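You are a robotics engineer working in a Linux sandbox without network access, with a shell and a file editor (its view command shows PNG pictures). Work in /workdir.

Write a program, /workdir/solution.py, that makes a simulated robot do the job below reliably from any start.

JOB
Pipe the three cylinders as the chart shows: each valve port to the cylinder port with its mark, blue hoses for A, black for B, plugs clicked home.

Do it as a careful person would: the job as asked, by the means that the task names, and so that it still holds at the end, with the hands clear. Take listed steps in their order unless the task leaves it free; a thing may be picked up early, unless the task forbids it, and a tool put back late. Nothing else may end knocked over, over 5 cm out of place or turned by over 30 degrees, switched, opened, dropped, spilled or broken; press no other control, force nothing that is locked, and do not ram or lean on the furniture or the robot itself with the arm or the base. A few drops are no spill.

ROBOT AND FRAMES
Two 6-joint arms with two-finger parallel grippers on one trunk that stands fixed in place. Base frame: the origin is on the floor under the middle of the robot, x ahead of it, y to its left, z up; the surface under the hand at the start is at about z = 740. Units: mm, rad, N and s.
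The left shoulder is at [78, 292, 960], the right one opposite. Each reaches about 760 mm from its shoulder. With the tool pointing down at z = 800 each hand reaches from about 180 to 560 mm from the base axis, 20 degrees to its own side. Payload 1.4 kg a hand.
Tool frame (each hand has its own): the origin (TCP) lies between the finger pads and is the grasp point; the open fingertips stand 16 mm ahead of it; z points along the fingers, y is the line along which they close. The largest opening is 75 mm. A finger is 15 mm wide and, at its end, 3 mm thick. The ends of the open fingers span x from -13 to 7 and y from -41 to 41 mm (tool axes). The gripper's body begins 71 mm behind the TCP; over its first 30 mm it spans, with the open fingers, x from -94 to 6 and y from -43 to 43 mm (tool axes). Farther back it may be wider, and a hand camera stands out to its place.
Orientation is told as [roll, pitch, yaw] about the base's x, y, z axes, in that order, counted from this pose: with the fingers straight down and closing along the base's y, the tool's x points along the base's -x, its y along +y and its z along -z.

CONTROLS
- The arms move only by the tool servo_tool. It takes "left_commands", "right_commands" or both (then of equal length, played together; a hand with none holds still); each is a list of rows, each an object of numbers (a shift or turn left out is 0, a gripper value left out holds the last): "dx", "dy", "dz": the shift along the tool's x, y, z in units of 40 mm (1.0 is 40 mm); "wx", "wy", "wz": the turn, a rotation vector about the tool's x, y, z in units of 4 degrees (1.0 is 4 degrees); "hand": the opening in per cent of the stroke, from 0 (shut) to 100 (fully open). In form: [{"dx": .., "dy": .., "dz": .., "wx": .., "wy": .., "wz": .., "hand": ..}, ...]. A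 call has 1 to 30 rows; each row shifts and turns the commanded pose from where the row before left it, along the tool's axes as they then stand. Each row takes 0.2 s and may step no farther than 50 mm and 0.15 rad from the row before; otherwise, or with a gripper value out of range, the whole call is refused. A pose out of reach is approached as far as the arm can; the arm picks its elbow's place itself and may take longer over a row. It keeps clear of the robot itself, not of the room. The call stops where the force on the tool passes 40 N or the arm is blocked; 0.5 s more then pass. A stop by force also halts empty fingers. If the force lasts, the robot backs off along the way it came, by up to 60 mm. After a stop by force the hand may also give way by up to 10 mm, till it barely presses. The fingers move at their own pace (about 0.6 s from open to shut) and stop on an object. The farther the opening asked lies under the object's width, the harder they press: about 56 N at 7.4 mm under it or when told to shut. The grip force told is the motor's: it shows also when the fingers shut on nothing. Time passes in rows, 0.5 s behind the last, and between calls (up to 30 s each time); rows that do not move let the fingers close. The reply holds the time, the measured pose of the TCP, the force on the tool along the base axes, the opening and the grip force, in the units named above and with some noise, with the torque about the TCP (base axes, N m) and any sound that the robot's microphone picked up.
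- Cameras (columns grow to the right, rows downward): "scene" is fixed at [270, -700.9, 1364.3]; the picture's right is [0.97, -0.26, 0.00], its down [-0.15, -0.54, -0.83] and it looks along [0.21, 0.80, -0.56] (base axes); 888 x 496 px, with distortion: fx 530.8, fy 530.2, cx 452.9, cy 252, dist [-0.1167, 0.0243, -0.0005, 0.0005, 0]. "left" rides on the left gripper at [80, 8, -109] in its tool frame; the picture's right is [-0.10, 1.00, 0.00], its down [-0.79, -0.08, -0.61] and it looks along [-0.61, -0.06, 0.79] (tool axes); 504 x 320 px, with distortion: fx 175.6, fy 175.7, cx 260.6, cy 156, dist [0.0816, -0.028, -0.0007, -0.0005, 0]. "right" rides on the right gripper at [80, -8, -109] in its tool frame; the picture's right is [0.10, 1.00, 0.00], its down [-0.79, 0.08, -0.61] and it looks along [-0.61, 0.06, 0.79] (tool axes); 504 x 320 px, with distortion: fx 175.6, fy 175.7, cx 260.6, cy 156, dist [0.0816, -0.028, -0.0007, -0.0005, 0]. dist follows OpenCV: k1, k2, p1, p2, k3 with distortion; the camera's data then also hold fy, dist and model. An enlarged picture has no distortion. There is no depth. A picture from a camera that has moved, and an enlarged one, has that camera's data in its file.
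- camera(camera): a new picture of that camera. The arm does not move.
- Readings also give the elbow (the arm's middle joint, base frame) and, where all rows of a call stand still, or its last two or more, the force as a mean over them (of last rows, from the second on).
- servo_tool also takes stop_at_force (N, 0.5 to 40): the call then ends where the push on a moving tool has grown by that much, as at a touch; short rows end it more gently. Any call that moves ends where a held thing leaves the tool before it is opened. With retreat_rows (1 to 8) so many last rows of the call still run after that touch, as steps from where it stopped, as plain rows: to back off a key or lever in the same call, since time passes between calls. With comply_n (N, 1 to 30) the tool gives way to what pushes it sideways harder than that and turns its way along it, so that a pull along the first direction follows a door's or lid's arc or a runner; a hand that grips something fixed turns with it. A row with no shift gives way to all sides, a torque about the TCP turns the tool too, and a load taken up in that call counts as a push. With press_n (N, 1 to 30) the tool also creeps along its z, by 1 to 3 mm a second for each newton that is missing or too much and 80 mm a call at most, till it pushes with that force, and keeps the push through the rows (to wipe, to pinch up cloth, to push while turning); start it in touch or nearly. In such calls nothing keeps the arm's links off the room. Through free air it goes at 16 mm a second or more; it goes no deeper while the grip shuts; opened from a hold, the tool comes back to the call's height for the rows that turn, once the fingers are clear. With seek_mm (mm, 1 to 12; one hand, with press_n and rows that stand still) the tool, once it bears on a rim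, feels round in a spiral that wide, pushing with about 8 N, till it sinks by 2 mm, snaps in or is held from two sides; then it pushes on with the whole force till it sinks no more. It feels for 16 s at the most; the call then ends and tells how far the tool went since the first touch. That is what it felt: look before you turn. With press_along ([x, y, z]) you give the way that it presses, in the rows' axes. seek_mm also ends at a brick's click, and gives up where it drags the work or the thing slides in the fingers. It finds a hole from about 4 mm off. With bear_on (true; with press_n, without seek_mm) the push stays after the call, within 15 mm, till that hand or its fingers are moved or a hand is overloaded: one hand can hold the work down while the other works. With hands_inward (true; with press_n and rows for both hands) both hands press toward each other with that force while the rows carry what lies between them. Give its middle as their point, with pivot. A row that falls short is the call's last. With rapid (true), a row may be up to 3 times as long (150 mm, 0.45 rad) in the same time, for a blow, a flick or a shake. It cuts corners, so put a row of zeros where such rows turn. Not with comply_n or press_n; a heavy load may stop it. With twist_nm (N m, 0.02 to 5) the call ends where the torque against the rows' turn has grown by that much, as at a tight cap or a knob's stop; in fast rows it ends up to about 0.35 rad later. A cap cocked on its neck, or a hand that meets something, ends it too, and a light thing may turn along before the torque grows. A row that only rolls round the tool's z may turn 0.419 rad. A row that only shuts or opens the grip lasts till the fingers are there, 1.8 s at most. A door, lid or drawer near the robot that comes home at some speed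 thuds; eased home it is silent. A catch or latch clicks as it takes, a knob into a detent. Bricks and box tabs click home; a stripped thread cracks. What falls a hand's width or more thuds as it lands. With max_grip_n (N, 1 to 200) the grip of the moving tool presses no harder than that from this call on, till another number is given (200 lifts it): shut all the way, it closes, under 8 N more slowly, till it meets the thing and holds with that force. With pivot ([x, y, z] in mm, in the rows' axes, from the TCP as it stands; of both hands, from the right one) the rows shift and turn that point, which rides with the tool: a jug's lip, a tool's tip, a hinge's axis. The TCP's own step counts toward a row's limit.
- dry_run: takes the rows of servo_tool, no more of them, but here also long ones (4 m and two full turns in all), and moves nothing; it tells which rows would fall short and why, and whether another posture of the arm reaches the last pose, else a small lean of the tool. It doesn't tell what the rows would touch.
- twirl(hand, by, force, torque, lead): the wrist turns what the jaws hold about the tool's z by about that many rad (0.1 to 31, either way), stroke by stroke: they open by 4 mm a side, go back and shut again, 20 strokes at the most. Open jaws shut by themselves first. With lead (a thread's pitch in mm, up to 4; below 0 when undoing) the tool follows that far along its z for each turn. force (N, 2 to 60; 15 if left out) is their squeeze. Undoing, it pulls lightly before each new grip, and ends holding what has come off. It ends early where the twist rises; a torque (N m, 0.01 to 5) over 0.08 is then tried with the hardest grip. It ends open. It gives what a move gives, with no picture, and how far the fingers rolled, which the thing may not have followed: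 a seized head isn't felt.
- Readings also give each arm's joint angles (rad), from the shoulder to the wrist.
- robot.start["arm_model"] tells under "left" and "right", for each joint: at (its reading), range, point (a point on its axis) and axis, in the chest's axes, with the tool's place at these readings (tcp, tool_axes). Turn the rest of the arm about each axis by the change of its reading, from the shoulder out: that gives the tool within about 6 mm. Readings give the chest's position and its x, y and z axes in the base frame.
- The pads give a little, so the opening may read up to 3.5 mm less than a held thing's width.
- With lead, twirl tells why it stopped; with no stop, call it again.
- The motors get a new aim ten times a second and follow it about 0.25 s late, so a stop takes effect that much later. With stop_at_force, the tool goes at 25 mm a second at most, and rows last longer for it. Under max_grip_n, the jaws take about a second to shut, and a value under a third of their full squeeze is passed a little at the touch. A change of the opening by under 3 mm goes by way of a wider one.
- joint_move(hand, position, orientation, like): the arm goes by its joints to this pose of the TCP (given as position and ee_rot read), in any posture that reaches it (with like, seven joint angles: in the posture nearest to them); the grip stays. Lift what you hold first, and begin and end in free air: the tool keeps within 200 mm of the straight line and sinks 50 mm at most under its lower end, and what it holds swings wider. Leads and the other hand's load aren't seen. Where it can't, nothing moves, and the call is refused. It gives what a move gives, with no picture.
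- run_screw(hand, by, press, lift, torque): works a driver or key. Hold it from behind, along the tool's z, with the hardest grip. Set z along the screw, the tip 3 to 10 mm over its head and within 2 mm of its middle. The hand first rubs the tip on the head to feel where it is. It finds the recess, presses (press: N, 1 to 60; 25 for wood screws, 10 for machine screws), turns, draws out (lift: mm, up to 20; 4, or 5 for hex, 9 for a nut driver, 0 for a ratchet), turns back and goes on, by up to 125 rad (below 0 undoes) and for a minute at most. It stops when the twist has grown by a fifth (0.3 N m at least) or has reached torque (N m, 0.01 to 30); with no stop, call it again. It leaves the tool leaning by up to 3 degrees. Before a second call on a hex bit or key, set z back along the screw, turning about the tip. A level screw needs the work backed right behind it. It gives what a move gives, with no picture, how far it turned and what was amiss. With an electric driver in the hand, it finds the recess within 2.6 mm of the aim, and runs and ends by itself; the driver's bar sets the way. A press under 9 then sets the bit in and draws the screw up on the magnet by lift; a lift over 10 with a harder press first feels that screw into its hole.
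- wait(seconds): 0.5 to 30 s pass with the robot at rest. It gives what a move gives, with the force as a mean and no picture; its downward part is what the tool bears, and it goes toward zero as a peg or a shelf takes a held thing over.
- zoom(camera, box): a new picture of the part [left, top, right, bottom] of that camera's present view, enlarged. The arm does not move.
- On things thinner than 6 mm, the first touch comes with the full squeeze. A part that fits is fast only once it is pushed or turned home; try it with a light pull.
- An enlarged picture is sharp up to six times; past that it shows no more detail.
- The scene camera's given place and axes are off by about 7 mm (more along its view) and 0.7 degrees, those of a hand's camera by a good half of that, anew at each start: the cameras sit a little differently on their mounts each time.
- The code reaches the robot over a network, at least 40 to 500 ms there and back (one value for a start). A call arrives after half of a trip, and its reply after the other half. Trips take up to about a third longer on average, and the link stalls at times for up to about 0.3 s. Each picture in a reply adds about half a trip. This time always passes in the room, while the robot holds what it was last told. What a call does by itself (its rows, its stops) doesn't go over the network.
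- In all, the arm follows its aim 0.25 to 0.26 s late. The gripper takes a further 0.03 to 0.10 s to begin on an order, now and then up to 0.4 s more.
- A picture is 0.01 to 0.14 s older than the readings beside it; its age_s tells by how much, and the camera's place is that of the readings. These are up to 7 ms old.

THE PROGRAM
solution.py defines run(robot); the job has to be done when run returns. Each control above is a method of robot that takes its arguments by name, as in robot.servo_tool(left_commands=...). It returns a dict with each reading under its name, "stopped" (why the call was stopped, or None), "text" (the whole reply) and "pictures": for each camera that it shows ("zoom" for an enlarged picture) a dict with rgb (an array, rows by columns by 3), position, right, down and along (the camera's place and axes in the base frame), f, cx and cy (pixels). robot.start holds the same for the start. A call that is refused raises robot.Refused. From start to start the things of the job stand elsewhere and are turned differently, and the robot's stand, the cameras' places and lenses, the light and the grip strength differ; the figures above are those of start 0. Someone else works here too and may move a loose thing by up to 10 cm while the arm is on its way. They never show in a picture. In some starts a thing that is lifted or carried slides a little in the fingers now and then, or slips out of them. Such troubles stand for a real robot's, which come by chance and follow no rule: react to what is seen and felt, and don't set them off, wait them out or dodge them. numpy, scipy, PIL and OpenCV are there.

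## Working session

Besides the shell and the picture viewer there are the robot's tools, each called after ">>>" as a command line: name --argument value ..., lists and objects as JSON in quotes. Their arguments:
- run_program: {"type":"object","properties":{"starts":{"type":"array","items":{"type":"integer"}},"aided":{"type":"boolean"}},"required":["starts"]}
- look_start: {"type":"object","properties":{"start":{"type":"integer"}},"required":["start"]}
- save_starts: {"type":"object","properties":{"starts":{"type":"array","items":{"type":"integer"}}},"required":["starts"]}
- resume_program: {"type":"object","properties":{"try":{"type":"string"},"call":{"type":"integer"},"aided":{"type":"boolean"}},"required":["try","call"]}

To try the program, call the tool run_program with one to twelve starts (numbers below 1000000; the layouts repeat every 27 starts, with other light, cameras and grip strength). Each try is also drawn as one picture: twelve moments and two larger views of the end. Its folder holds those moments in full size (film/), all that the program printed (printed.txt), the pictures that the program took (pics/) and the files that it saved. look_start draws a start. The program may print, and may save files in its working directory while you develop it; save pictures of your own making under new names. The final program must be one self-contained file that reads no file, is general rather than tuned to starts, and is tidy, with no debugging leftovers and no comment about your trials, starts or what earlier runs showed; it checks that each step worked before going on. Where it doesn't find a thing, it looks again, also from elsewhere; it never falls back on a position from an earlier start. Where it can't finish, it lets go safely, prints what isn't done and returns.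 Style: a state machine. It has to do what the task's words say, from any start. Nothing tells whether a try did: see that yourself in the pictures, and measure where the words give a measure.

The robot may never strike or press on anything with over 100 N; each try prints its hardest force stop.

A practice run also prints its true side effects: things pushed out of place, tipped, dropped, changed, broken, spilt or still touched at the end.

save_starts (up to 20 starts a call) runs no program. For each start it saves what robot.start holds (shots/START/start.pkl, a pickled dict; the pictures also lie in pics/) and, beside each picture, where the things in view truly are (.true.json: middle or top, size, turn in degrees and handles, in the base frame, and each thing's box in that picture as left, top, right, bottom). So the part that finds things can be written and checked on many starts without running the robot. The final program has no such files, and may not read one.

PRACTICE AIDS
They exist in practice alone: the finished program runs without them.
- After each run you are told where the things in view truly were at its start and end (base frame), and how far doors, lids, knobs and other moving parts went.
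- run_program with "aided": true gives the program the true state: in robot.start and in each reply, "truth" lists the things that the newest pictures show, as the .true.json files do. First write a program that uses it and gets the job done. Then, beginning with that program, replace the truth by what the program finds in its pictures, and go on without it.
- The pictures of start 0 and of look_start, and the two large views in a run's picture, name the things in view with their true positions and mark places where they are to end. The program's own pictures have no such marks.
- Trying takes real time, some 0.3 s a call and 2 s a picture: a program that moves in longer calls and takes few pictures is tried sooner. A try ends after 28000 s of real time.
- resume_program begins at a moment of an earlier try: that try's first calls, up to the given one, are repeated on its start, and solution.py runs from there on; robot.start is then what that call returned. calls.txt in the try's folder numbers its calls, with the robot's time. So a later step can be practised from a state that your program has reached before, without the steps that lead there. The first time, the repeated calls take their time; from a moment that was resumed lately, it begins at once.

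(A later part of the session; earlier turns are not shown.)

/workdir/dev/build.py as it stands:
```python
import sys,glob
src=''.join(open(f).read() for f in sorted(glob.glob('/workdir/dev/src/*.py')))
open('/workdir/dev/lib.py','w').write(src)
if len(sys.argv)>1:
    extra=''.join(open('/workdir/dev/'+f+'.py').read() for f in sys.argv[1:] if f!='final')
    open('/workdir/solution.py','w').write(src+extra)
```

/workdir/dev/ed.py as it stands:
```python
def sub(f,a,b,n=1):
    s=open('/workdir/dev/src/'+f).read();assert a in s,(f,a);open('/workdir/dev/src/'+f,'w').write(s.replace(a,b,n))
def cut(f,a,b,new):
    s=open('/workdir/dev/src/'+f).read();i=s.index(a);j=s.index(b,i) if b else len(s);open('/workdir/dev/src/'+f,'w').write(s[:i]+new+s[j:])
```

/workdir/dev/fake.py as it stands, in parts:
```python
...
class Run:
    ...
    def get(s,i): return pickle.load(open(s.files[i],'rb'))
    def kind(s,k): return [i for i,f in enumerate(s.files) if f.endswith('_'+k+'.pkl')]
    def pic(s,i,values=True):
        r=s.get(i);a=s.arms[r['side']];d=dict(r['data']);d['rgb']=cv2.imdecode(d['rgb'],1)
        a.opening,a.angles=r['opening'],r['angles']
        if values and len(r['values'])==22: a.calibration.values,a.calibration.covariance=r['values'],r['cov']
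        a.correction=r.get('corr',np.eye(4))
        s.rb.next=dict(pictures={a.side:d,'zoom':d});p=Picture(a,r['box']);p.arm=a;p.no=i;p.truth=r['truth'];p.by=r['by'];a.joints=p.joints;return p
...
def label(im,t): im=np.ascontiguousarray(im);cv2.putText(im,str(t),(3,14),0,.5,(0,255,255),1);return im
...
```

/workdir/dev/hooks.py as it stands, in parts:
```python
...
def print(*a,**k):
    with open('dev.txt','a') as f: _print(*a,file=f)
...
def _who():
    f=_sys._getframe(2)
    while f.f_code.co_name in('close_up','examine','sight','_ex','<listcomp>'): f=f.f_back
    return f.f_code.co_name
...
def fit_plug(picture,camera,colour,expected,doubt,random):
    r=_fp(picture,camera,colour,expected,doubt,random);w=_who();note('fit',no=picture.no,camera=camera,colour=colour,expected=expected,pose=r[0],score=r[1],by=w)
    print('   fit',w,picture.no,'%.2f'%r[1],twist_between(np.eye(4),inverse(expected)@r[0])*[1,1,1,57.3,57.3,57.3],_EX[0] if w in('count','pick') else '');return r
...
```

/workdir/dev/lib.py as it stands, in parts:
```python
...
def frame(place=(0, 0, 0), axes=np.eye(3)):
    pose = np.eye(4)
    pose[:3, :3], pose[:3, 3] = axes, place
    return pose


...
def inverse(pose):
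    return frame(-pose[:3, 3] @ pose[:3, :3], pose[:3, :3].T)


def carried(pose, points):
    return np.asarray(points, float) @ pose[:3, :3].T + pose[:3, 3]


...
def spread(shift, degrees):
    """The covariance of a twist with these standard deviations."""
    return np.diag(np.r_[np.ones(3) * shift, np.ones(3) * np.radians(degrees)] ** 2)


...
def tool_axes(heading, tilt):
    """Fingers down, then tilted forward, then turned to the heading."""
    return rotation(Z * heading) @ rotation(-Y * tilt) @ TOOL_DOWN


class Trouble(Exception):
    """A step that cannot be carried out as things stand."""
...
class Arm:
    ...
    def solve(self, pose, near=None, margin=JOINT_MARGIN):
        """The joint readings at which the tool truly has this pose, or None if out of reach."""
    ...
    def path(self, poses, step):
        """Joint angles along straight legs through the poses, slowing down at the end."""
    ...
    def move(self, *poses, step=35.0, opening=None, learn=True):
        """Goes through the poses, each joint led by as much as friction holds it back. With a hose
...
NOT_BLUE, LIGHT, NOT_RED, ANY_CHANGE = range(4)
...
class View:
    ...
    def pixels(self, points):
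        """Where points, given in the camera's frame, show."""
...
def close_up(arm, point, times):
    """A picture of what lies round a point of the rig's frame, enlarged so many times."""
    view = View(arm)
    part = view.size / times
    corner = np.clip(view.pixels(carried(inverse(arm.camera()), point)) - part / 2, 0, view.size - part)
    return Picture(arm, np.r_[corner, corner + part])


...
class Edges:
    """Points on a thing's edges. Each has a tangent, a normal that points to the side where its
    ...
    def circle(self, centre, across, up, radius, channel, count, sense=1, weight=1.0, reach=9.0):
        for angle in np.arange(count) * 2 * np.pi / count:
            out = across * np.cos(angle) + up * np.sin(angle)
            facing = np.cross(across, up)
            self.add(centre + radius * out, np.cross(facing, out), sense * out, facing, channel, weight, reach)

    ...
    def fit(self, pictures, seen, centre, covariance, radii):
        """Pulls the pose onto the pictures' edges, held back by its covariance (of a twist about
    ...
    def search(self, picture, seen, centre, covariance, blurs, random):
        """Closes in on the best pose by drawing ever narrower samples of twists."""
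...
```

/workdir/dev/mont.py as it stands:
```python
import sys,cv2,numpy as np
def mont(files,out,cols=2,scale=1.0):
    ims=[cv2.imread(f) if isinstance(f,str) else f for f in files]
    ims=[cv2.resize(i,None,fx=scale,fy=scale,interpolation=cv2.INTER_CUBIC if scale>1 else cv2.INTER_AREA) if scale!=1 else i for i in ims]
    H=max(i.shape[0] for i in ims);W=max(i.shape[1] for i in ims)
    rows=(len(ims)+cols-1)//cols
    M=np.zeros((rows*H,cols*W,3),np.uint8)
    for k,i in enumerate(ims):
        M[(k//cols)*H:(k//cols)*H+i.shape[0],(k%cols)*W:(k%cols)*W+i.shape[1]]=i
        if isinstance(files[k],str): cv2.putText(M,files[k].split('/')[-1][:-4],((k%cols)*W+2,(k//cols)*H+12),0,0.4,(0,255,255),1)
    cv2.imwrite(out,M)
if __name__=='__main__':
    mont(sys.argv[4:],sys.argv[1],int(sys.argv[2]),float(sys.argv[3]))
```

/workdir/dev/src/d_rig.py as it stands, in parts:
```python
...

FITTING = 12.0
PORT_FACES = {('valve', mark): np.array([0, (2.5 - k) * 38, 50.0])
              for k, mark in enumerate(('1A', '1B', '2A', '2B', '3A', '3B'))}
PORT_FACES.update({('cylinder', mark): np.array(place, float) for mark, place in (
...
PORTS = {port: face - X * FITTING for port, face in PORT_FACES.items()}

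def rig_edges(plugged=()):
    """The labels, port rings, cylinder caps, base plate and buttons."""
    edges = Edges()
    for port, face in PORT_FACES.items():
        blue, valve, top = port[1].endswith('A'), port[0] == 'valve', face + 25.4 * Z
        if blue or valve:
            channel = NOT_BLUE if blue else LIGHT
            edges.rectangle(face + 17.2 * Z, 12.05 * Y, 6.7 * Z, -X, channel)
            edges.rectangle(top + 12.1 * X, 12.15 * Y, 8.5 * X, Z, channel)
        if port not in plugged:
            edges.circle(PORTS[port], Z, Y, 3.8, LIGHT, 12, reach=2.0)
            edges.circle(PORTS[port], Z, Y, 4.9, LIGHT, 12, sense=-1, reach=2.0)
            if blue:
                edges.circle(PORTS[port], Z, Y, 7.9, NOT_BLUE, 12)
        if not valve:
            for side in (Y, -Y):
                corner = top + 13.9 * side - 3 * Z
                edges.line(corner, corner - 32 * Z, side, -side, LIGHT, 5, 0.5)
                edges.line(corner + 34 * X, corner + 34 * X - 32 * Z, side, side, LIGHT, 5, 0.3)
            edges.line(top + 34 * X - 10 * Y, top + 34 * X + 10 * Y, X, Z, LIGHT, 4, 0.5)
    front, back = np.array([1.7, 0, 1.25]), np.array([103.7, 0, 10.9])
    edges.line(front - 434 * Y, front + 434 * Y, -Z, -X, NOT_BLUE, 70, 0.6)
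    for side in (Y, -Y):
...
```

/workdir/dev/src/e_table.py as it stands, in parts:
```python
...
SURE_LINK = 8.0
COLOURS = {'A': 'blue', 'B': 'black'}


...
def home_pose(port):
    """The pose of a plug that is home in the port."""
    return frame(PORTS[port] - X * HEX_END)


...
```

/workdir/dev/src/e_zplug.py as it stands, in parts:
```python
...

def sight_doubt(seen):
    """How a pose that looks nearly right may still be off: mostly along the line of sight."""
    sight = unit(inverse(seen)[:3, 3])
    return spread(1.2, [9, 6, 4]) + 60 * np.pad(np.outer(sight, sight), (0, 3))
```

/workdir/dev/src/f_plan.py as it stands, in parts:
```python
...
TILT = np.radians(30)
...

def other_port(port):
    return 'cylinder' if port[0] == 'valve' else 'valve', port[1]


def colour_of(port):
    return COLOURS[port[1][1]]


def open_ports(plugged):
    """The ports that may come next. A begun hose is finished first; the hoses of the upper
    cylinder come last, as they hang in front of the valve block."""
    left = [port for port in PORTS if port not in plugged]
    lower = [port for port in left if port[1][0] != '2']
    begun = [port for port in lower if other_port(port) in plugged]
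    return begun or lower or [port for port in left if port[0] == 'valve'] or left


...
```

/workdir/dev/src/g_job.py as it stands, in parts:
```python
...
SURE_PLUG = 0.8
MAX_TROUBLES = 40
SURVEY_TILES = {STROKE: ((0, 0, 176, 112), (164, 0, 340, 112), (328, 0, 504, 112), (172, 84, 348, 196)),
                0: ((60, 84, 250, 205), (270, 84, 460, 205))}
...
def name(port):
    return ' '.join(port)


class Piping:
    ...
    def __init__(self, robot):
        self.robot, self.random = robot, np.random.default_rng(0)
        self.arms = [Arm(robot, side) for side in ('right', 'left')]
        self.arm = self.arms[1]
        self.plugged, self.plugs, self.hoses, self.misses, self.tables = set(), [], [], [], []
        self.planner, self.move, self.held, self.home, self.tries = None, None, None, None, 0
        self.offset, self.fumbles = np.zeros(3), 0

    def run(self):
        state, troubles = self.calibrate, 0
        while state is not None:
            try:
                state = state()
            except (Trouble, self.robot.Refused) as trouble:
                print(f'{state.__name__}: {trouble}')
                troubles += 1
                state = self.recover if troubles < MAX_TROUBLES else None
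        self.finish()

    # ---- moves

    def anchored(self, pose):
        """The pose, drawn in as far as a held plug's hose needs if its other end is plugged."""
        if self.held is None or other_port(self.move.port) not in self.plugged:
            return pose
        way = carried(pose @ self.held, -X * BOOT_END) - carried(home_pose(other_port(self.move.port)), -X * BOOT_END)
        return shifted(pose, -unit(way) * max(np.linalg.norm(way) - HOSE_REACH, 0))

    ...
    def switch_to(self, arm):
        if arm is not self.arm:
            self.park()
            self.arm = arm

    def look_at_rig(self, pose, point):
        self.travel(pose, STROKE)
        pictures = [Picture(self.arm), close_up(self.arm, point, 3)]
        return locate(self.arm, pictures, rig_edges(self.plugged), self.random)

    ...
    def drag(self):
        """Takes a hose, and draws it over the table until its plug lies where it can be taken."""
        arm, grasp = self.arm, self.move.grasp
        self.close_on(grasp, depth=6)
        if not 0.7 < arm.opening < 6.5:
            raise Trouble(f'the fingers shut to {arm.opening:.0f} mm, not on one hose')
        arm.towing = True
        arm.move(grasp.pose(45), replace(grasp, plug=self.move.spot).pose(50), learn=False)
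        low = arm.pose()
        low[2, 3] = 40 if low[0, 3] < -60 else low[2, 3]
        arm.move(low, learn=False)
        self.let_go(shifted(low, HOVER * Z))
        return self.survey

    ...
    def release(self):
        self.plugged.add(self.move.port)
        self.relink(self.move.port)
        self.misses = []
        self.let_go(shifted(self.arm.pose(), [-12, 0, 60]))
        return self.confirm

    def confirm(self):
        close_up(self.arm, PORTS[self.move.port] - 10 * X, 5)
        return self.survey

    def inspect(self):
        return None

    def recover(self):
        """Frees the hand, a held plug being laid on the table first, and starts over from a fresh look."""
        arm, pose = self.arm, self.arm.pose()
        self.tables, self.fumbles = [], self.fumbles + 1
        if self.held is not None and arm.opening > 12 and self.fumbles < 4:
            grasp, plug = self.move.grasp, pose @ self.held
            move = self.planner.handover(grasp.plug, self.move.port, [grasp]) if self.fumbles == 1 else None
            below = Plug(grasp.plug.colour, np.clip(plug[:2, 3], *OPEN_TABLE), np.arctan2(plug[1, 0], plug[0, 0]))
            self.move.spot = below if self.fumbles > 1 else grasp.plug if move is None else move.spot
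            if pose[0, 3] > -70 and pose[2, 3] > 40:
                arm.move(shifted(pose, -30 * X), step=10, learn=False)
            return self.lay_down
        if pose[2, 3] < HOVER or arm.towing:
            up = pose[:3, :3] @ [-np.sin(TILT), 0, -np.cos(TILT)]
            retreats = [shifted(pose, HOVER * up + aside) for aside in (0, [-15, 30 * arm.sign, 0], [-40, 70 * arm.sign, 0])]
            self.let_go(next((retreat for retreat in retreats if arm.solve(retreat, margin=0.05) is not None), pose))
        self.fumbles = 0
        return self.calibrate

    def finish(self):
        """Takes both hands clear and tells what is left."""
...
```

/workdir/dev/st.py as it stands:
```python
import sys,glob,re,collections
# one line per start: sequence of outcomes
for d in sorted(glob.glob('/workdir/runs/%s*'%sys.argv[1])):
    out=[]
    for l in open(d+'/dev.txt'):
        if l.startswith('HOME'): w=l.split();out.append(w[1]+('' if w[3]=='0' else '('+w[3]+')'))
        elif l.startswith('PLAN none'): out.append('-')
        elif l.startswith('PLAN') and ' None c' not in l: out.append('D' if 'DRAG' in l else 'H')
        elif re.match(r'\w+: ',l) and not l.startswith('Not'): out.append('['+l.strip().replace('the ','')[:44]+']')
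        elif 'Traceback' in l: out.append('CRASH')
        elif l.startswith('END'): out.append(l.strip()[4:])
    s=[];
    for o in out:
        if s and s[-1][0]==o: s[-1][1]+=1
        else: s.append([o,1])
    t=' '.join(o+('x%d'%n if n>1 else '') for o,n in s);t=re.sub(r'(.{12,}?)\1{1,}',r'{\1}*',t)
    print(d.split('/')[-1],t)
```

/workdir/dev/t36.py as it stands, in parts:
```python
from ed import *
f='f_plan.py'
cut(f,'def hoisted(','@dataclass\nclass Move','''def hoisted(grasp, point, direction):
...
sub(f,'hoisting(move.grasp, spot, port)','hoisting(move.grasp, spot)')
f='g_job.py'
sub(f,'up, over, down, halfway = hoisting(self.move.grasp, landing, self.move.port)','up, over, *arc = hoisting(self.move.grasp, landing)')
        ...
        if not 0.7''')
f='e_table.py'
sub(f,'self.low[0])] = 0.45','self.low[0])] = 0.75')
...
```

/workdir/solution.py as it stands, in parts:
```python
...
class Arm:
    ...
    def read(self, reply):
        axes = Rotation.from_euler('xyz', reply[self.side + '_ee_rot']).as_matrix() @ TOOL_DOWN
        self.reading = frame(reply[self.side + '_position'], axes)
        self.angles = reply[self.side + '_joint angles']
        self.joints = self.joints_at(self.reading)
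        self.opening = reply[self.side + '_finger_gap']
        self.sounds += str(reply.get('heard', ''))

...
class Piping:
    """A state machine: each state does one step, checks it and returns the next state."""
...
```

```bash
cd /workdir/dev; cat > t38.py <<'E'
from ed import *
f='d_rig.py'
sub(f,'''        if port not in plugged:
            edges.circle(PORTS[port], Z, Y, 3.8, LIGHT, 12, reach=2.0)
            edges.circle(PORTS[port], Z, Y, 4.9, LIGHT, 12, sense=-1, reach=2.0)
            if blue:
                edges.circle(PORTS[port], Z, Y, 7.9, NOT_BLUE, 12)
''','''        if port not in plugged:
            add_rings(edges, port)
''')
sub(f,'def rig_edges(','''def add_rings(edges, port):
    edges.circle(PORTS[port], Z, Y, 3.8, LIGHT, 12, reach=2.0)
    edges.circle(PORTS[port], Z, Y, 4.9, LIGHT, 12, sense=-1, reach=2.0)
    if port[1].endswith('A'):
        edges.circle(PORTS[port], Z, Y, 7.9, NOT_BLUE, 12)
    return edges


def rig_edges(''')
sub(f,'def add_rings(','''def other_port(port):
    return 'cylinder' if port[0] == 'valve' else 'valve', port[1]


def colour_of(port):
    return COLOURS[port[1][1]]


def add_rings(''')
sub(f,"FITTING = 12.0\n","FITTING = 12.0\nCOLOURS = {'A': 'blue', 'B': 'black'}\n")
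sub('e_table.py',"COLOURS = {'A': 'blue', 'B': 'black'}\n","")
cut('f_plan.py','def other_port(','def open_ports(','')
sub('e_zplug.py','def sight_doubt(','''def stands_empty(arm, port, random):
    """Whether a close-up shows the port's bare rings and no plug in it."""
    picture = close_up(arm, PORTS[port] - 10 * X, 5)
    camera, rings = arm.camera(picture.joints), add_rings(Edges(), port)
    if fit_plug(picture, camera, colour_of(port), home_pose(port), spread(2.5, [3, 1.5, 1.5]), random)[1] > 0.3:
        return False
    seen = rings.search(picture, inverse(camera), PORTS[port], spread(2.5, 0.1), (1.5, 1, 0.7), random)
    _, _, count, share = rings.fit([picture], seen, PORTS[port], spread(1, 0.1), (1.5, 1.2))
    return count * share > 0.7 * len(rings.rows)


def sight_doubt(''')
f='g_job.py'
cut(f,'    def confirm(self):','    def recover(self)','''    def confirm(self):
        """Sees that the plug has stayed in its port."""
        if stands_empty(self.arm, self.move.port, self.random):
            self.plugged.remove(self.move.port)
            raise Trouble(f'the plug has come out of {name(self.move.port)}')
        self.misses, self.troubles = [], 0
        return self.survey

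    def inspect(self):
        """Looks at every port once more, in case a later move has drawn a plug out."""
        for arm in sorted(self.arms, key=lambda arm: arm is not self.arm):
            self.switch_to(arm)
            for across in arm.sign * np.array([50, 270]):
                pose = frame((-110, across, 215), tool_axes(0, TILT))
                if arm.solve(pose) is not None and self.look_at_rig(pose, [0, across, 60]):
                    self.plugged -= {port for port in PORTS if abs(PORTS[port][1] - across) < 80
                                     and stands_empty(arm, port, self.random)}
        return None if len(self.plugged) == len(PORTS) else self.survey

''')
sub(f,"        self.misses = []\n        self.let_go","        self.let_go")
cut(f,'        state, troubles = self.calibrate, 0','    # ---- moves','''        state = self.calibrate
        while state is not None:
            try:
                state = state()
            except (Trouble, self.robot.Refused) as trouble:
                print(f'{state.__name__}: {trouble}')
                self.troubles += 1
                state = self.recover if self.troubles < MAX_TROUBLES + 5 else None
            if state in (self.calibrate, self.survey) and (self.troubles >= MAX_TROUBLES or len(self.misses) >= MAX_MOVES):
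                state = None
        self.finish()

''')
sub(f,'MAX_TROUBLES = 40\n','MAX_TROUBLES = 14\nMAX_MOVES = 30\n')
sub(f,'self.offset, self.fumbles = np.zeros(3), 0','self.offset, self.fumbles, self.troubles = np.zeros(3), 0, 0')
E
python3 t38.py; python3 build.py; echo "MAX_TROUBLES=5;MAX_MOVES=9" > lim.py; sed -i "s/while f.f_code.co_name in('close_up',/while f.f_code.co_name in('stands_empty','<setcomp>','close_up',/" hooks.py; cat > t37.py <<'E'
from fake import *
for n in ('024_start9','024_start5'):
    R=Run(n);rnd=np.random.default_rng(0)
    for i in R.kind('pic'):
        r=R.get(i)
        if r['by']=='confirm':
            p=R.pic(i);a=p.arm;o=[];camera=a.camera(p.joints)
            for port in [r['port']]+[q for q in PORTS if abs(abs(PORTS[q][1]-PORTS[r['port']][1])-38)<1]:
                rings=add_rings(Edges(),port);seen = rings.search(p, inverse(camera), PORTS[port], spread(2.5, 0.1), (1.5, 1, 0.7), rnd)
                _, _, count, share = rings.fit([p], seen, PORTS[port], spread(1, 0.1), (1.5, 1.2));o.append((port[0][0]+port[1],port in r['plugged'],count,'%.2f'%share))
            print('  ',*o)
E
python3 t37.py
```

```text
   ('v3B', True, 24, '0.38') ('v3A', False, 36, '0.83')
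   ('c3B', True, 24, '0.33')
   ('v3A', True, 36, '0.31') ('v2B', False, 24, '1.00') ('v3B', True, 24, '0.29')
   ('c3A', True, 36, '0.14')
   ('v1B', True, 24, '0.38') ('v1A', False, 36, '0.81') ('v2A', False, 36, '0.83')
   ('c1B', True, 24, '0.46')
   ('v1A', True, 36, '0.28') ('v1B', True, 24, '0.29')
   ('c1A', True, 36, '0.22')
```

```bash
cd /workdir/dev; cat > scene.py <<'E'

_go=Piping.go
def go(s,*p,**k):
    _go(s,*p,**k)
    if _sys._getframe(1).f_code.co_name=='hoist' and len(p)>1: s.robot.camera(camera='scene');print('   hoist',_CALLS[0],(s.arm.pose()@s.held)[:3,3],(s.arm.pose()-p[-1])[:3,3])
Piping.go=go
E
python3 build.py hooks lim scene; python3 -c "import ast;ast.parse(open('/workdir/solution.py').read())"
```

```text
(no output)
```

>>> run_program --starts '[3,6,7,8,10,11]'

```text
start 3: the program ran to its end; ended at 1327 s after 633 calls; force stops 0; side effects: none; picture: runs/025_start3/film.png
truly, at the start (base frame, mm): blue air hose middle [242.0, -48.0, 743.0]; blue hose plug middle [244.0, 181.0, 748.0], turned 0.0 degrees; blue hose plug middle [240.0, -276.0, 748.0], turned 180.0 degrees; black air hose middle [299.0, -5.0, 744.0]; black hose plug middle [332.0, 208.0, 748.0], turned -28.0 degrees; black hose plug middle [378.0, -207.0, 749.0], turned -140.0 degrees; blue air hose middle [320.0, -92.0, 743.0]; blue hose plug middle [335.0, 132.0, 748.0], turned 11.0 degrees; blue hose plug middle [295.0, -316.0, 748.0], turned -174.0 degrees; black air hose middle [396.0, 62.0, 743.0]; black hose plug middle [430.0, 288.0, 748.0], turned -9.0 degrees; black hose plug middle [361.0, -164.0, 748.0], turned 172.0 degrees; blue air hose middle [426.0, -160.0, 743.0]; blue hose plug middle [443.0, 67.0, 748.0],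 turned -6.0 degrees; blue hose plug middle [412.0, -389.0, 748.0], turned 176.0 degrees; black air hose middle [425.0, -22.0, 743.0]
truly, at the end (base frame, mm): blue air hose middle [242.0, -48.0, 743.0]; blue hose plug middle [244.0, 181.0, 748.0], turned 0.0 degrees; blue hose plug middle [240.0, -276.0, 748.0], turned 180.0 degrees; black air hose middle [299.0, -5.0, 744.0]; black hose plug middle [332.0, 208.0, 748.0], turned -28.0 degrees; black hose plug middle [378.0, -207.0, 749.0], turned -140.0 degrees; blue air hose middle [320.0, -92.0, 743.0]; blue hose plug middle [335.0, 132.0, 748.0], turned 11.0 degrees; blue hose plug middle [295.0, -316.0, 748.0], turned -174.0 degrees; black air hose middle [323.0, 49.0, 745.0]; black hose plug middle [268.0, 257.0, 748.0], turned -21.0 degrees; black hose plug middle [361.0, -165.0, 748.0], turned 171.0 degrees; blue air hose middle [330.0, -177.0, 765.0]; blue hose plug middle [446.0, -250.0, 790.0], turned -90.0 degrees; blue hose plug middle [446.0, -107.0, 790.0], turned -90.0 degrees; black air hose middle [256.0, 21.0, 715.0]
3 plugged

start 6: the program ran to its end; ended at 1206 s after 663 calls; force stops 1, the hardest at 40 N; side effects: pp blue hose3 a on the floor; pp blue hose3 b on the floor; picture: runs/025_start6/film.png
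truly, at the start (base frame, mm): blue air hose middle [254.0, -64.0, 743.0]; blue hose plug middle [261.0, 164.0, 748.0], turned -2.0 degrees; blue hose plug middle [246.0, -292.0, 748.0], turned 178.0 degrees; black air hose middle [296.0, 26.0, 743.0]; black hose plug middle [292.0, 254.0, 748.0], turned 1.0 degrees; black hose plug middle [299.0, -203.0, 748.0], turned -179.0 degrees; blue air hose middle [313.0, -197.0, 743.0]; blue hose plug middle [340.0, 30.0, 748.0], turned -7.0 degrees; blue hose plug middle [286.0, -424.0, 748.0], turned 173.0 degrees; black air hose middle [365.0, -52.0, 743.0]; black hose plug middle [360.0, 177.0, 748.0], turned 1.0 degrees; black hose plug middle [370.0, -280.0, 748.0], turned -179.0 degrees; blue air hose middle [388.0, -201.0, 743.0]; blue hose plug middle [388.0, 28.0, 748.0], turned 0.0 degrees; blue hose plug middle [388.0, -429.0, 748.0], turned 180.0 degrees; black air hose middle [437.0, -82.0, 743.0]
truly, at the end (base frame, mm): blue air hose middle [385.0, -90.0, 784.0]; blue hose plug middle [375.0, -315.0, 763.0], turned 168.0 degrees; blue hose plug middle [445.0, 99.0, 790.0], turned -88.0 degrees; black air hose middle [278.0, 23.0, 743.0]; black hose plug middle [299.0, -203.0, 748.0], turned -179.0 degrees; blue air hose middle [335.0, -248.0, 762.0]; blue hose plug middle [445.0, -300.0, 790.0], turned -91.0 degrees; blue hose plug middle [445.0, -157.0, 790.0], turned -90.0 degrees; black air hose middle [353.0, 99.0, 763.0]; black hose plug middle [445.0, -43.0, 790.0], turned -90.0 degrees; black hose plug middle [445.0, 245.0, 790.0], turned -90.0 degrees; blue hose plug middle [349.0, -1055.0, 9.0], turned -30.0 degrees; black air hose middle [343.0, -320.0, 763.0]; black hose plug middle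 [445.0, -445.0, 790.0], turned -91.0 degrees; black hose plug middle [445.0, -195.0, 790.0], turned -90.0 degrees
7 plugged

start 7: the program ran to its end; ended at 1582 s after 803 calls; force stops 0; side effects: none; picture: runs/025_start7/film.png
truly, at the start (base frame, mm): blue air hose middle [273.0, -135.0, 743.0]; blue hose plug middle [309.0, 90.0, 748.0], turned -14.0 degrees; blue hose plug middle [267.0, -363.0, 748.0], turned -180.0 degrees; black air hose middle [258.0, -47.0, 743.0]; black hose plug middle [264.0, 182.0, 748.0], turned -4.0 degrees; black hose plug middle [252.0, -275.0, 748.0], turned 178.0 degrees; blue air hose middle [322.0, -147.0, 743.0]; blue hose plug middle [338.0, 81.0, 748.0], turned -8.0 degrees; blue hose plug middle [316.0, -375.0, 748.0], turned 178.0 degrees; black air hose middle [369.0, -11.0, 743.0]; black hose plug middle [383.0, 217.0, 748.0], turned -4.0 degrees; black hose plug middle [355.0, -239.0, 748.0], turned 176.0 degrees; blue air hose middle [376.0, -128.0, 743.0]; blue hose plug middle [370.0, 100.0, 749.0], turned 2.0 degrees; blue hose plug middle [376.0, -357.0, 748.0], turned 179.0 degrees; black air hose middle [430.0, -57.0, 743.0]
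truly, at the end (base frame, mm): blue air hose middle [329.0, 75.0, 770.0]; blue hose plug middle [445.0, 45.0, 790.0], turned -90.0 degrees; blue hose plug middle [445.0, 150.0, 790.0], turned -89.0 degrees; black air hose middle [360.0, -115.0, 800.0]; black hose plug middle [495.0, -122.0, 868.0], turned -90.0 degrees; black hose plug middle [446.0, -69.0, 790.0], turned -90.0 degrees; blue air hose middle [341.0, 116.0, 765.0]; blue hose plug middle [445.0, -31.0, 790.0], turned -89.0 degrees; blue hose plug middle [406.0, 307.0, 748.0], turned -45.0 degrees; black air hose middle [353.0, 149.0, 763.0]; black hose plug middle [445.0, 7.0, 790.0], turned -90.0 degrees; black hose plug middle [445.0, 295.0, 790.0], turned -90.0 degrees; blue air hose middle [330.0, -168.0, 764.0]; blue hose plug middle [446.0, -250.0, 790.0], turned -90.0 degrees; blue hose plug middle [445.0, -107.0, 790.0], turned -90.0 degrees; black air hose middle [341.0, -271.0, 767.0]
ine 1418, in run
    state = state()
  File "solution.py", line 1837, in g
    r=f(s)
  File "solution.py", line 1575, in plan
    hoses += find_hoses(self.tables, colour, ends, self.unseen(colour), self.hoses)
             ~~~~~~~~~~^^^^^^^^^^^^^^^^^^^^^^^^^^^^^^^^^^^^^^^^^^^^^^^^^^^^^^^^^^^^
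  File "solution.py", line 947, in find_hoses
    others = fitted & (first + second == 0)
             ~~~~~~~^~~~~~~~~~~~~~~~~~~~~~~
TypeError: ufunc 'bitwise_and' not supported for the input types, and the inputs could not be safely coerced to any supported types according to the casting rule ''safe''

11 plugged

start 8: the program ran to its end; ended at 1477 s after 745 calls; force stops 1, the hardest at 40 N; side effects: none; picture: runs/025_start8/film.png
truly, at the start (base frame, mm): blue air hose middle [324.0, -147.0, 743.0]; blue hose plug middle [298.0, 77.0, 748.0], turned 14.0 degrees; blue hose plug middle [297.0, -372.0, 748.0], turned 167.0 degrees; black air hose middle [319.0, -65.0, 744.0]; black hose plug middle [344.0, 155.0, 748.0], turned 11.0 degrees; black hose plug middle [295.0, -287.0, 748.0], turned -170.0 degrees; blue air hose middle [377.0, -78.0, 743.0]; blue hose plug middle [391.0, 150.0, 748.0], turned -3.0 degrees; blue hose plug middle [363.0, -306.0, 748.0], turned 176.0 degrees; black air hose middle [404.0, -5.0, 743.0]; black hose plug middle [399.0, 223.0, 748.0], turned 1.0 degrees; black hose plug middle [409.0, -234.0, 748.0], turned -179.0 degrees; blue air hose middle [446.0, -97.0, 743.0]; blue hose plug middle [444.0, 132.0, 748.0], turned 0.0 degrees; blue hose plug middle [447.0, -325.0, 748.0], turned -180.0 degrees; black air hose middle [486.0, -58.0, 743.0]
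truly, at the end (base frame, mm): blue air hose middle [427.0, 51.0, 802.0]; blue hose plug middle [545.0, 22.0, 868.0], turned -92.0 degrees; blue hose plug middle [495.0, -31.0, 790.0], turned -90.0 degrees; black air hose middle [336.0, -153.0, 754.0]; black hose plug middle [360.0, -324.0, 748.0], turned -133.0 degrees; black hose plug middle [495.0, -69.0, 790.0], turned -90.0 degrees; blue air hose middle [379.0, 99.0, 763.0]; blue hose plug middle [495.0, 45.0, 790.0], turned -90.0 degrees; blue hose plug middle [495.0, 150.0, 790.0], turned -90.0 degrees; black air hose middle [389.0, -269.0, 774.0]; black hose plug middle [495.0, -395.0, 790.0], turned -90.0 degrees; black hose plug middle [495.0, -145.0, 790.0], turned -90.0 degrees; blue air hose middle [381.0, -170.0, 775.0]; blue hose plug middle [495.0, -250.0, 790.0], turned -90.0 degrees; blue hose plug middle [495.0, -107.0, 790.0], turned -90.0 degrees; black air hose middle [403.0, 149.0, 762.0]
ine 1418, in run
    state = state()
  File "solution.py", line 1837, in g
    r=f(s)
  File "solution.py", line 1575, in plan
    hoses += find_hoses(self.tables, colour, ends, self.unseen(colour), self.hoses)
             ~~~~~~~~~~^^^^^^^^^^^^^^^^^^^^^^^^^^^^^^^^^^^^^^^^^^^^^^^^^^^^^^^^^^^^
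  File "solution.py", line 947, in find_hoses
    others = fitted & (first + second == 0)
             ~~~~~~~^~~~~~~~~~~~~~~~~~~~~~~
TypeError: ufunc 'bitwise_and' not supported for the input types, and the inputs could not be safely coerced to any supported types according to the casting rule ''safe''

11 plugged

start 10: the program ran to its end; ended at 1228 s after 703 calls; force stops 0; side effects: pp blue hose1 a on the floor; pp blue hose1 b on the floor; picture: runs/025_start10/film.png
truly, at the start (base frame, mm): blue air hose middle [301.0, -185.0, 744.0]; blue hose plug middle [256.0, 29.0, 748.0], turned -7.0 degrees; blue hose plug middle [354.0, -400.0, 748.0], turned 177.0 degrees; black air hose middle [272.0, -64.0, 743.0]; black hose plug middle [285.0, 164.0, 748.0], turned -3.0 degrees; black hose plug middle [254.0, -291.0, 748.0], turned 176.0 degrees; blue air hose middle [317.0, -89.0, 744.0]; blue hose plug middle [341.0, 138.0, 748.0], turned -6.0 degrees; blue hose plug middle [295.0, -316.0, 748.0], turned 176.0 degrees; black air hose middle [373.0, 74.0, 743.0]; black hose plug middle [380.0, 302.0, 748.0], turned -2.0 degrees; black hose plug middle [366.0, -154.0, 748.0], turned 178.0 degrees; blue air hose middle [383.0, -68.0, 743.0]; blue hose plug middle [386.0, 160.0, 748.0], turned -2.0 degrees; blue hose plug middle [381.0, -297.0, 748.0], turned 180.0 degrees; black air hose middle [430.0, 48.0, 743.0]
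truly, at the end (base frame, mm): blue air hose middle [257.0, -343.0, 5.0]; black air hose middle [331.0, -226.0, 760.0]; black hose plug middle [331.0, -445.0, 748.0], turned -166.0 degrees; black hose plug middle [445.0, -69.0, 790.0], turned -90.0 degrees; blue air hose middle [330.0, 90.0, 764.0]; blue hose plug middle [446.0, 45.0, 790.0], turned -90.0 degrees; blue hose plug middle [445.0, 150.0, 790.0], turned -90.0 degrees; black air hose middle [353.0, 148.0, 763.0]; black hose plug middle [445.0, 7.0, 790.0], turned -90.0 degrees; black hose plug middle [445.0, 295.0, 790.0], turned -90.0 degrees; blue air hose middle [330.0, -177.0, 763.0]; blue hose plug middle [445.0, -250.0, 790.0], turned -90.0 degrees; blue hose plug middle [445.0, -107.0, 790.0], turned -90.0 degrees; black air hose middle [344.0, -268.0, 763.0]; black hose plug middle [445.0, -395.0, 790.0], turned -90.0 degrees; black hose plug middle [445.0, -145.0, 790.0], turned -90.0 degrees
ine 1418, in run
    state = state()
  File "solution.py", line 1837, in g
    r=f(s)
  File "solution.py", line 1575, in plan
    hoses += find_hoses(self.tables, colour, ends, self.unseen(colour), self.hoses)
             ~~~~~~~~~~^^^^^^^^^^^^^^^^^^^^^^^^^^^^^^^^^^^^^^^^^^^^^^^^^^^^^^^^^^^^
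  File "solution.py", line 947, in find_hoses
    others = fitted & (first + second == 0)
             ~~~~~~~^~~~~~~~~~~~~~~~~~~~~~~
TypeError: ufunc 'bitwise_and' not supported for the input types, and the inputs could not be safely coerced to any supported types according to the casting rule ''safe''

9 plugged

start 11: the program ran to its end; ended at 957 s after 594 calls; force stops 1, the hardest at 42 N; side effects: none; picture: runs/025_start11/film.png
truly, at the start (base frame, mm): blue air hose middle [296.0, -63.0, 743.0]; blue hose plug middle [297.0, 165.0, 748.0], turned 0.0 degrees; blue hose plug middle [295.0, -292.0, 748.0], turned 180.0 degrees; black air hose middle [344.0, 117.0, 744.0]; black hose plug middle [323.0, 345.0, 748.0], turned 5.0 degrees; black hose plug middle [364.0, -111.0, 748.0], turned -178.0 degrees; blue air hose middle [362.0, -4.0, 743.0]; blue hose plug middle [374.0, 224.0, 748.0], turned -2.0 degrees; blue hose plug middle [353.0, -232.0, 748.0], turned 179.0 degrees; black air hose middle [415.0, 51.0, 743.0]; black hose plug middle [422.0, 279.0, 748.0], turned -2.0 degrees; black hose plug middle [407.0, -177.0, 748.0], turned 178.0 degrees; blue air hose middle [425.0, -45.0, 743.0]; blue hose plug middle [444.0, 183.0, 748.0], turned -5.0 degrees; blue hose plug middle [406.0, -273.0, 748.0], turned 175.0 degrees; black air hose middle [476.0, 20.0, 743.0]
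truly, at the end (base frame, mm): blue air hose middle [296.0, -63.0, 743.0]; blue hose plug middle [297.0, 165.0, 748.0], turned 0.0 degrees; blue hose plug middle [295.0, -292.0, 748.0], turned 180.0 degrees; black air hose middle [329.0, 188.0, 743.0]; black hose plug middle [433.0, 36.0, 748.0], turned -95.0 degrees; blue air hose middle [307.0, 95.0, 715.0]; blue hose plug middle [495.0, 95.0, 790.0], turned -90.0 degrees; blue hose plug middle [233.0, 98.0, 533.0], turned 65.0 degrees; black air hose middle [392.0, -220.0, 770.0]; black hose plug middle [495.0, -345.0, 790.0], turned -90.0 degrees; black hose plug middle [495.0, -95.0, 790.0], turned -90.0 degrees; blue air hose middle [426.0, -59.0, 770.0]; blue hose plug middle [495.0, -200.0, 790.0], turned -91.0 degrees; blue hose plug middle [495.0, -57.0, 790.0], turned -90.0 degrees; black air hose middle [402.0, 196.0, 780.0]; black hose plug middle [494.0, 57.0, 790.0], turned -91.0 degrees
7 plugged
```

```bash
cd /workdir/dev; python3 st.py 025 | cut -c1-640; for s in 3 6 7 8 10 11; do echo -n "$s: "; python3 - $s <<'E'
import sys,re
L=open('/workdir/runs/025_start%s/dev.txt'%sys.argv[1]).read().split('\n');o=[];land=None
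for l in L:
    if l.startswith('PLAN'):
        m=re.search(r'-> (\w+) None c \d+ land \w+\(([-\d]+),([-\d]+)',l)
        if m: land=m.groups();o.append('| %s(%s,%s)'%land);done=False
    elif l.startswith('HOME') and land and land[0] in l: o.append('H');done=True
    elif l.startswith('   links') and land and done:
        w=[x for x in l.split() if land[0] in x];o.append(re.sub(r'\|[\d.]+|bl[ua]|-?'+land[0]+'-?','',w[0]) if w else '');land=None
print(*o)
E
done
```

```text
025_start10 v3B - D H - c3B v3A c3A v1B(2) c1B v1A - D c1A v2B CRASH [TypeError: ufunc 'bitwise_and' not supported] calls 703 real 1812
025_start11 v1B c1B v3A c3A v3B c3B [hoist: left arm was held back on its way] v1A - [align: left arm was held back on its way] [lay_down: left arm was held back on its way] -{ D [drag: fingers shut to 0 mm, not on one hose]}* calls 594 real 1685
025_start3 v3A c3A v1B - [pick: plug is not where it was seen] - D{ -x5 [survey: no plug can be taken]}* calls 633 real 2022
025_start6 v3B c3B [hoist: right arm was held back on its way] v3A c3A v1B H [pick: right arm was held back on its way] H c1B c1A [pick: plug is not where it was seen]x2{ D [drag: fingers shut to 0 mm, not on one hose]}* [pick: plug is not where it was seen] calls 663 real 1779
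025_start7 v1B c1B v3A c3A c3B v3B c1A v1A v2B - D [drag: fingers shut to 0 mm, not on one hose] - D [drag: fingers shut to 1 mm, not on one hose] D [drag: fingers shut to 0 mm, not on one hose] Dx3 v2A(1) c2B CRASH [TypeError: ufunc 'bitwise_and' not supported] calls 803 real 2114
025_start8 v1B c1B v3A c3A v3B c3B [pick: left arm was held back on its way] v1A c1A v2B - D - D H v2A c2A CRASH [TypeError: ufunc 'bitwise_and' not supported] calls 745 real 1970
3: | v3A(-90,-437) H (-110,-427,-87):121 | v1B(-90,437) H ?:0
6: | v3B(-90,-475) H (-100,-424,-67):74 | v3A(-90,-437) | v3A(-90,-437) H (-145,-408,-82):14 | v1B(-90,437) H (-220,386,120):74 | c1A(-90,-180) H (-66,-231,-104):12
7: | v1B(-90,437) H (-141,439,81):15 | v3A(-90,-437) H (-209,-428,-101):116 | c3B(-90,36) H (-115,-29,48):40 | c1A(-140,-145) H (-118,-140,-110):118 | v2B(-115,-399) H (-167,-384,-85):40 | v2A(-115,399) H (-64,353,46):40
8: | v1B(-90,437) H (-244,376,127):88 | v3A(-90,-437) H (-20,-420,-68):112 | v3B(-90,-475) H (-69,-446,-60):117 | v1A(-90,440) | v1A(-115,475) H (-126,437,77):116 | v2B(-115,-399) H (-167,-278,-66):40 | v2A(-115,399) H (-120,369,43):40
10: | v3B(-90,-475) H (-13,-424,-63):53 | v3A(-90,-437) H (-161,-411,-96):19 | v1B(-90,437) H (-63,397,71):114 | v1A(-115,475) H ?:0 | v2B(-90,-399) H
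11: | v1B(-90,437) H (-36,392,72):106 | v3A(-90,-437) H (-98,-427,-86):123 | v3B(-90,-475) H (-41,-445,-66):153 | v1A(-115,475) | v1A(-115,475) H ?:0
```

```bash
cd /workdir/dev; for s in 6 11 8; do grep -B3 -A1 "held back" ../runs/025_start$s/dev.txt | grep -v "loc \|^--\|links\|steer\|fit \|recover" | cut -c1-170; echo; done; grep -H "thud" ../runs/025*/dev.txt | cut -c12-; python3 - <<'E'
import glob,cv2,sys
sys.path.insert(0,'/workdir/dev')
from mont import mont
ims=[]
for s in (3,6,8,10,11):
    fs=sorted(glob.glob('/workdir/runs/025_start%d/pics/*_scene.png'%s))[1:]
    print(s,[f.split('/')[-1][:3] for f in fs])
    for f in fs[:{3:2,6:4,8:2,10:4,11:0}[s]]:
        im=cv2.resize(cv2.imread(f)[40:,100:700],None,fx=.6,fy=.6,interpolation=cv2.INTER_AREA);cv2.putText(im,'%d '%s+f.split('/')[-1][:3],(3,14),0,.5,(0,255,255),1);ims.append(im)
mont(ims,'/workdir/v/a.png',4)
E
```

```text
   extra 166 {'heard': 'thud'}
   ! 167 servo_tool stopped in row 1 (right hand): the held thing left the tool; the commanded  []
   extra 167 {'heard': 'thud, thud, thud'}
hoist: the right arm was held back on its way
pick call 366 pic 254
   ! 368 servo_tool None ["right hand out of reach, approached as far as the arm can: row 5 (row 5: the arm would meet the robot's body; short by 9.0 mm and 0.0 rad)"]
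pick: the right arm was held back on its way

   gap 16.1
   ! 372 servo_tool stopped in row 4 (left hand): the force on the tool passed its limit at 42  []
hoist: the left arm was held back on its way
   gap 15.8
align call 482 pic 299
align: the left arm was held back on its way
lay_down: the left arm was held back on its way

   ! 378 servo_tool stopped in row 1 (left hand): the held thing left the tool; the commanded p []
pick: the left arm was held back on its way

_start10/dev.txt:   extra 652 {'heard': 'thud, thud'}
_start6/dev.txt:   extra 166 {'heard': 'thud'}
_start6/dev.txt:   extra 167 {'heard': 'thud, thud, thud'}
3 ['093', '219']
6 ['089', '229', '353', '554']
8 ['090', '212', '318', '460', '566', '721']
10 ['084', '309', '423', '554', '706']
11 ['087', '205', '313', '457']
```

View /workdir/v/a.png

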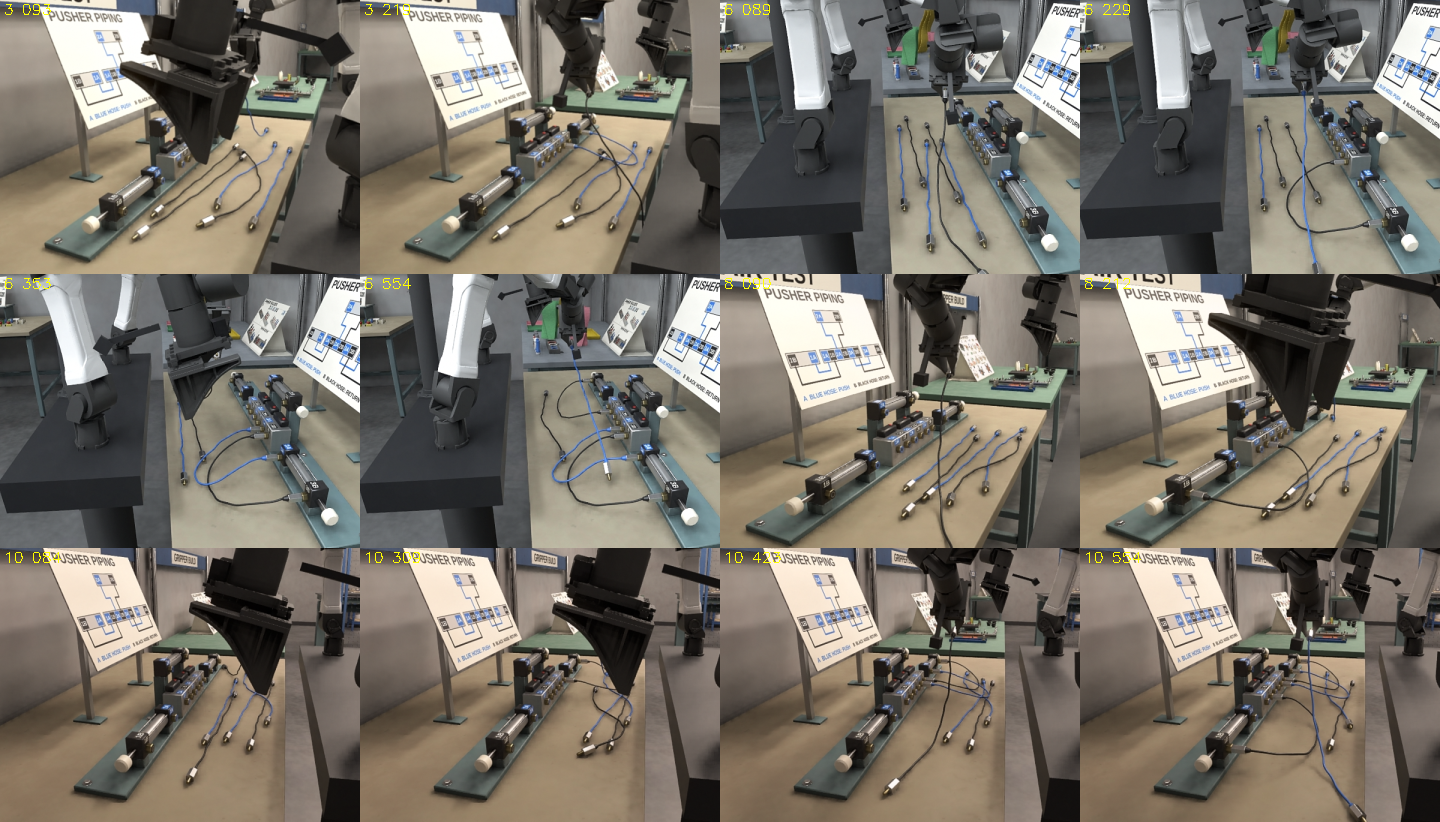

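```bash
cd /workdir/dev; cat > dv.py <<'E'
from fake import *
import re
# dv.py run ... hover pictures of drags with the aim
ims=[]
for arg in sys.argv[1:]:
    n,cnt=arg.split(':');R=Run(n);L=open(R.dir+'/dev.txt').read().split('\n');k=0
    for j,l in enumerate(L):
        if l.startswith('PLAN') and 'DRAG' in l and k<int(cnt):
            k+=1;x,y,h=map(float,re.search(r'\(([-\d]+),([-\d]+),([-\d]+)',l).groups());no=int(l.split()[-1]);i=[i for i in R.kind('pic') if i>=no][0];p=R.pic(i);cam=p.arm.camera(p.joints)
            ok=not any(m.startswith('drag:') for m in L[j:j+8]);im=cv2.resize(p.rgb[:,:,::-1].astype(np.uint8),None,fx=2,fy=2,interpolation=cv2.INTER_CUBIC)
            for z in (2,20,40):
                q=p.pixels(carried(inverse(cam),[x,y,z]));cv2.circle(im,tuple((2*q).astype(int)),3,(0,0,255) if z==2 else (0,255,255),1)
            ims.append(label(cv2.rotate(im[120:520,330:690],cv2.ROTATE_180),'%s %d,%d,%d %s %s'%(n[9:],x,y,h,l.split('sw')[1][:12],ok)))
mont(ims,'/workdir/v/a.png',4)
E
python3 dv.py 025_start7:4 025_start11:1 025_start6:1 025_start3:1 025_start10:1
```

```text
(no output)
```

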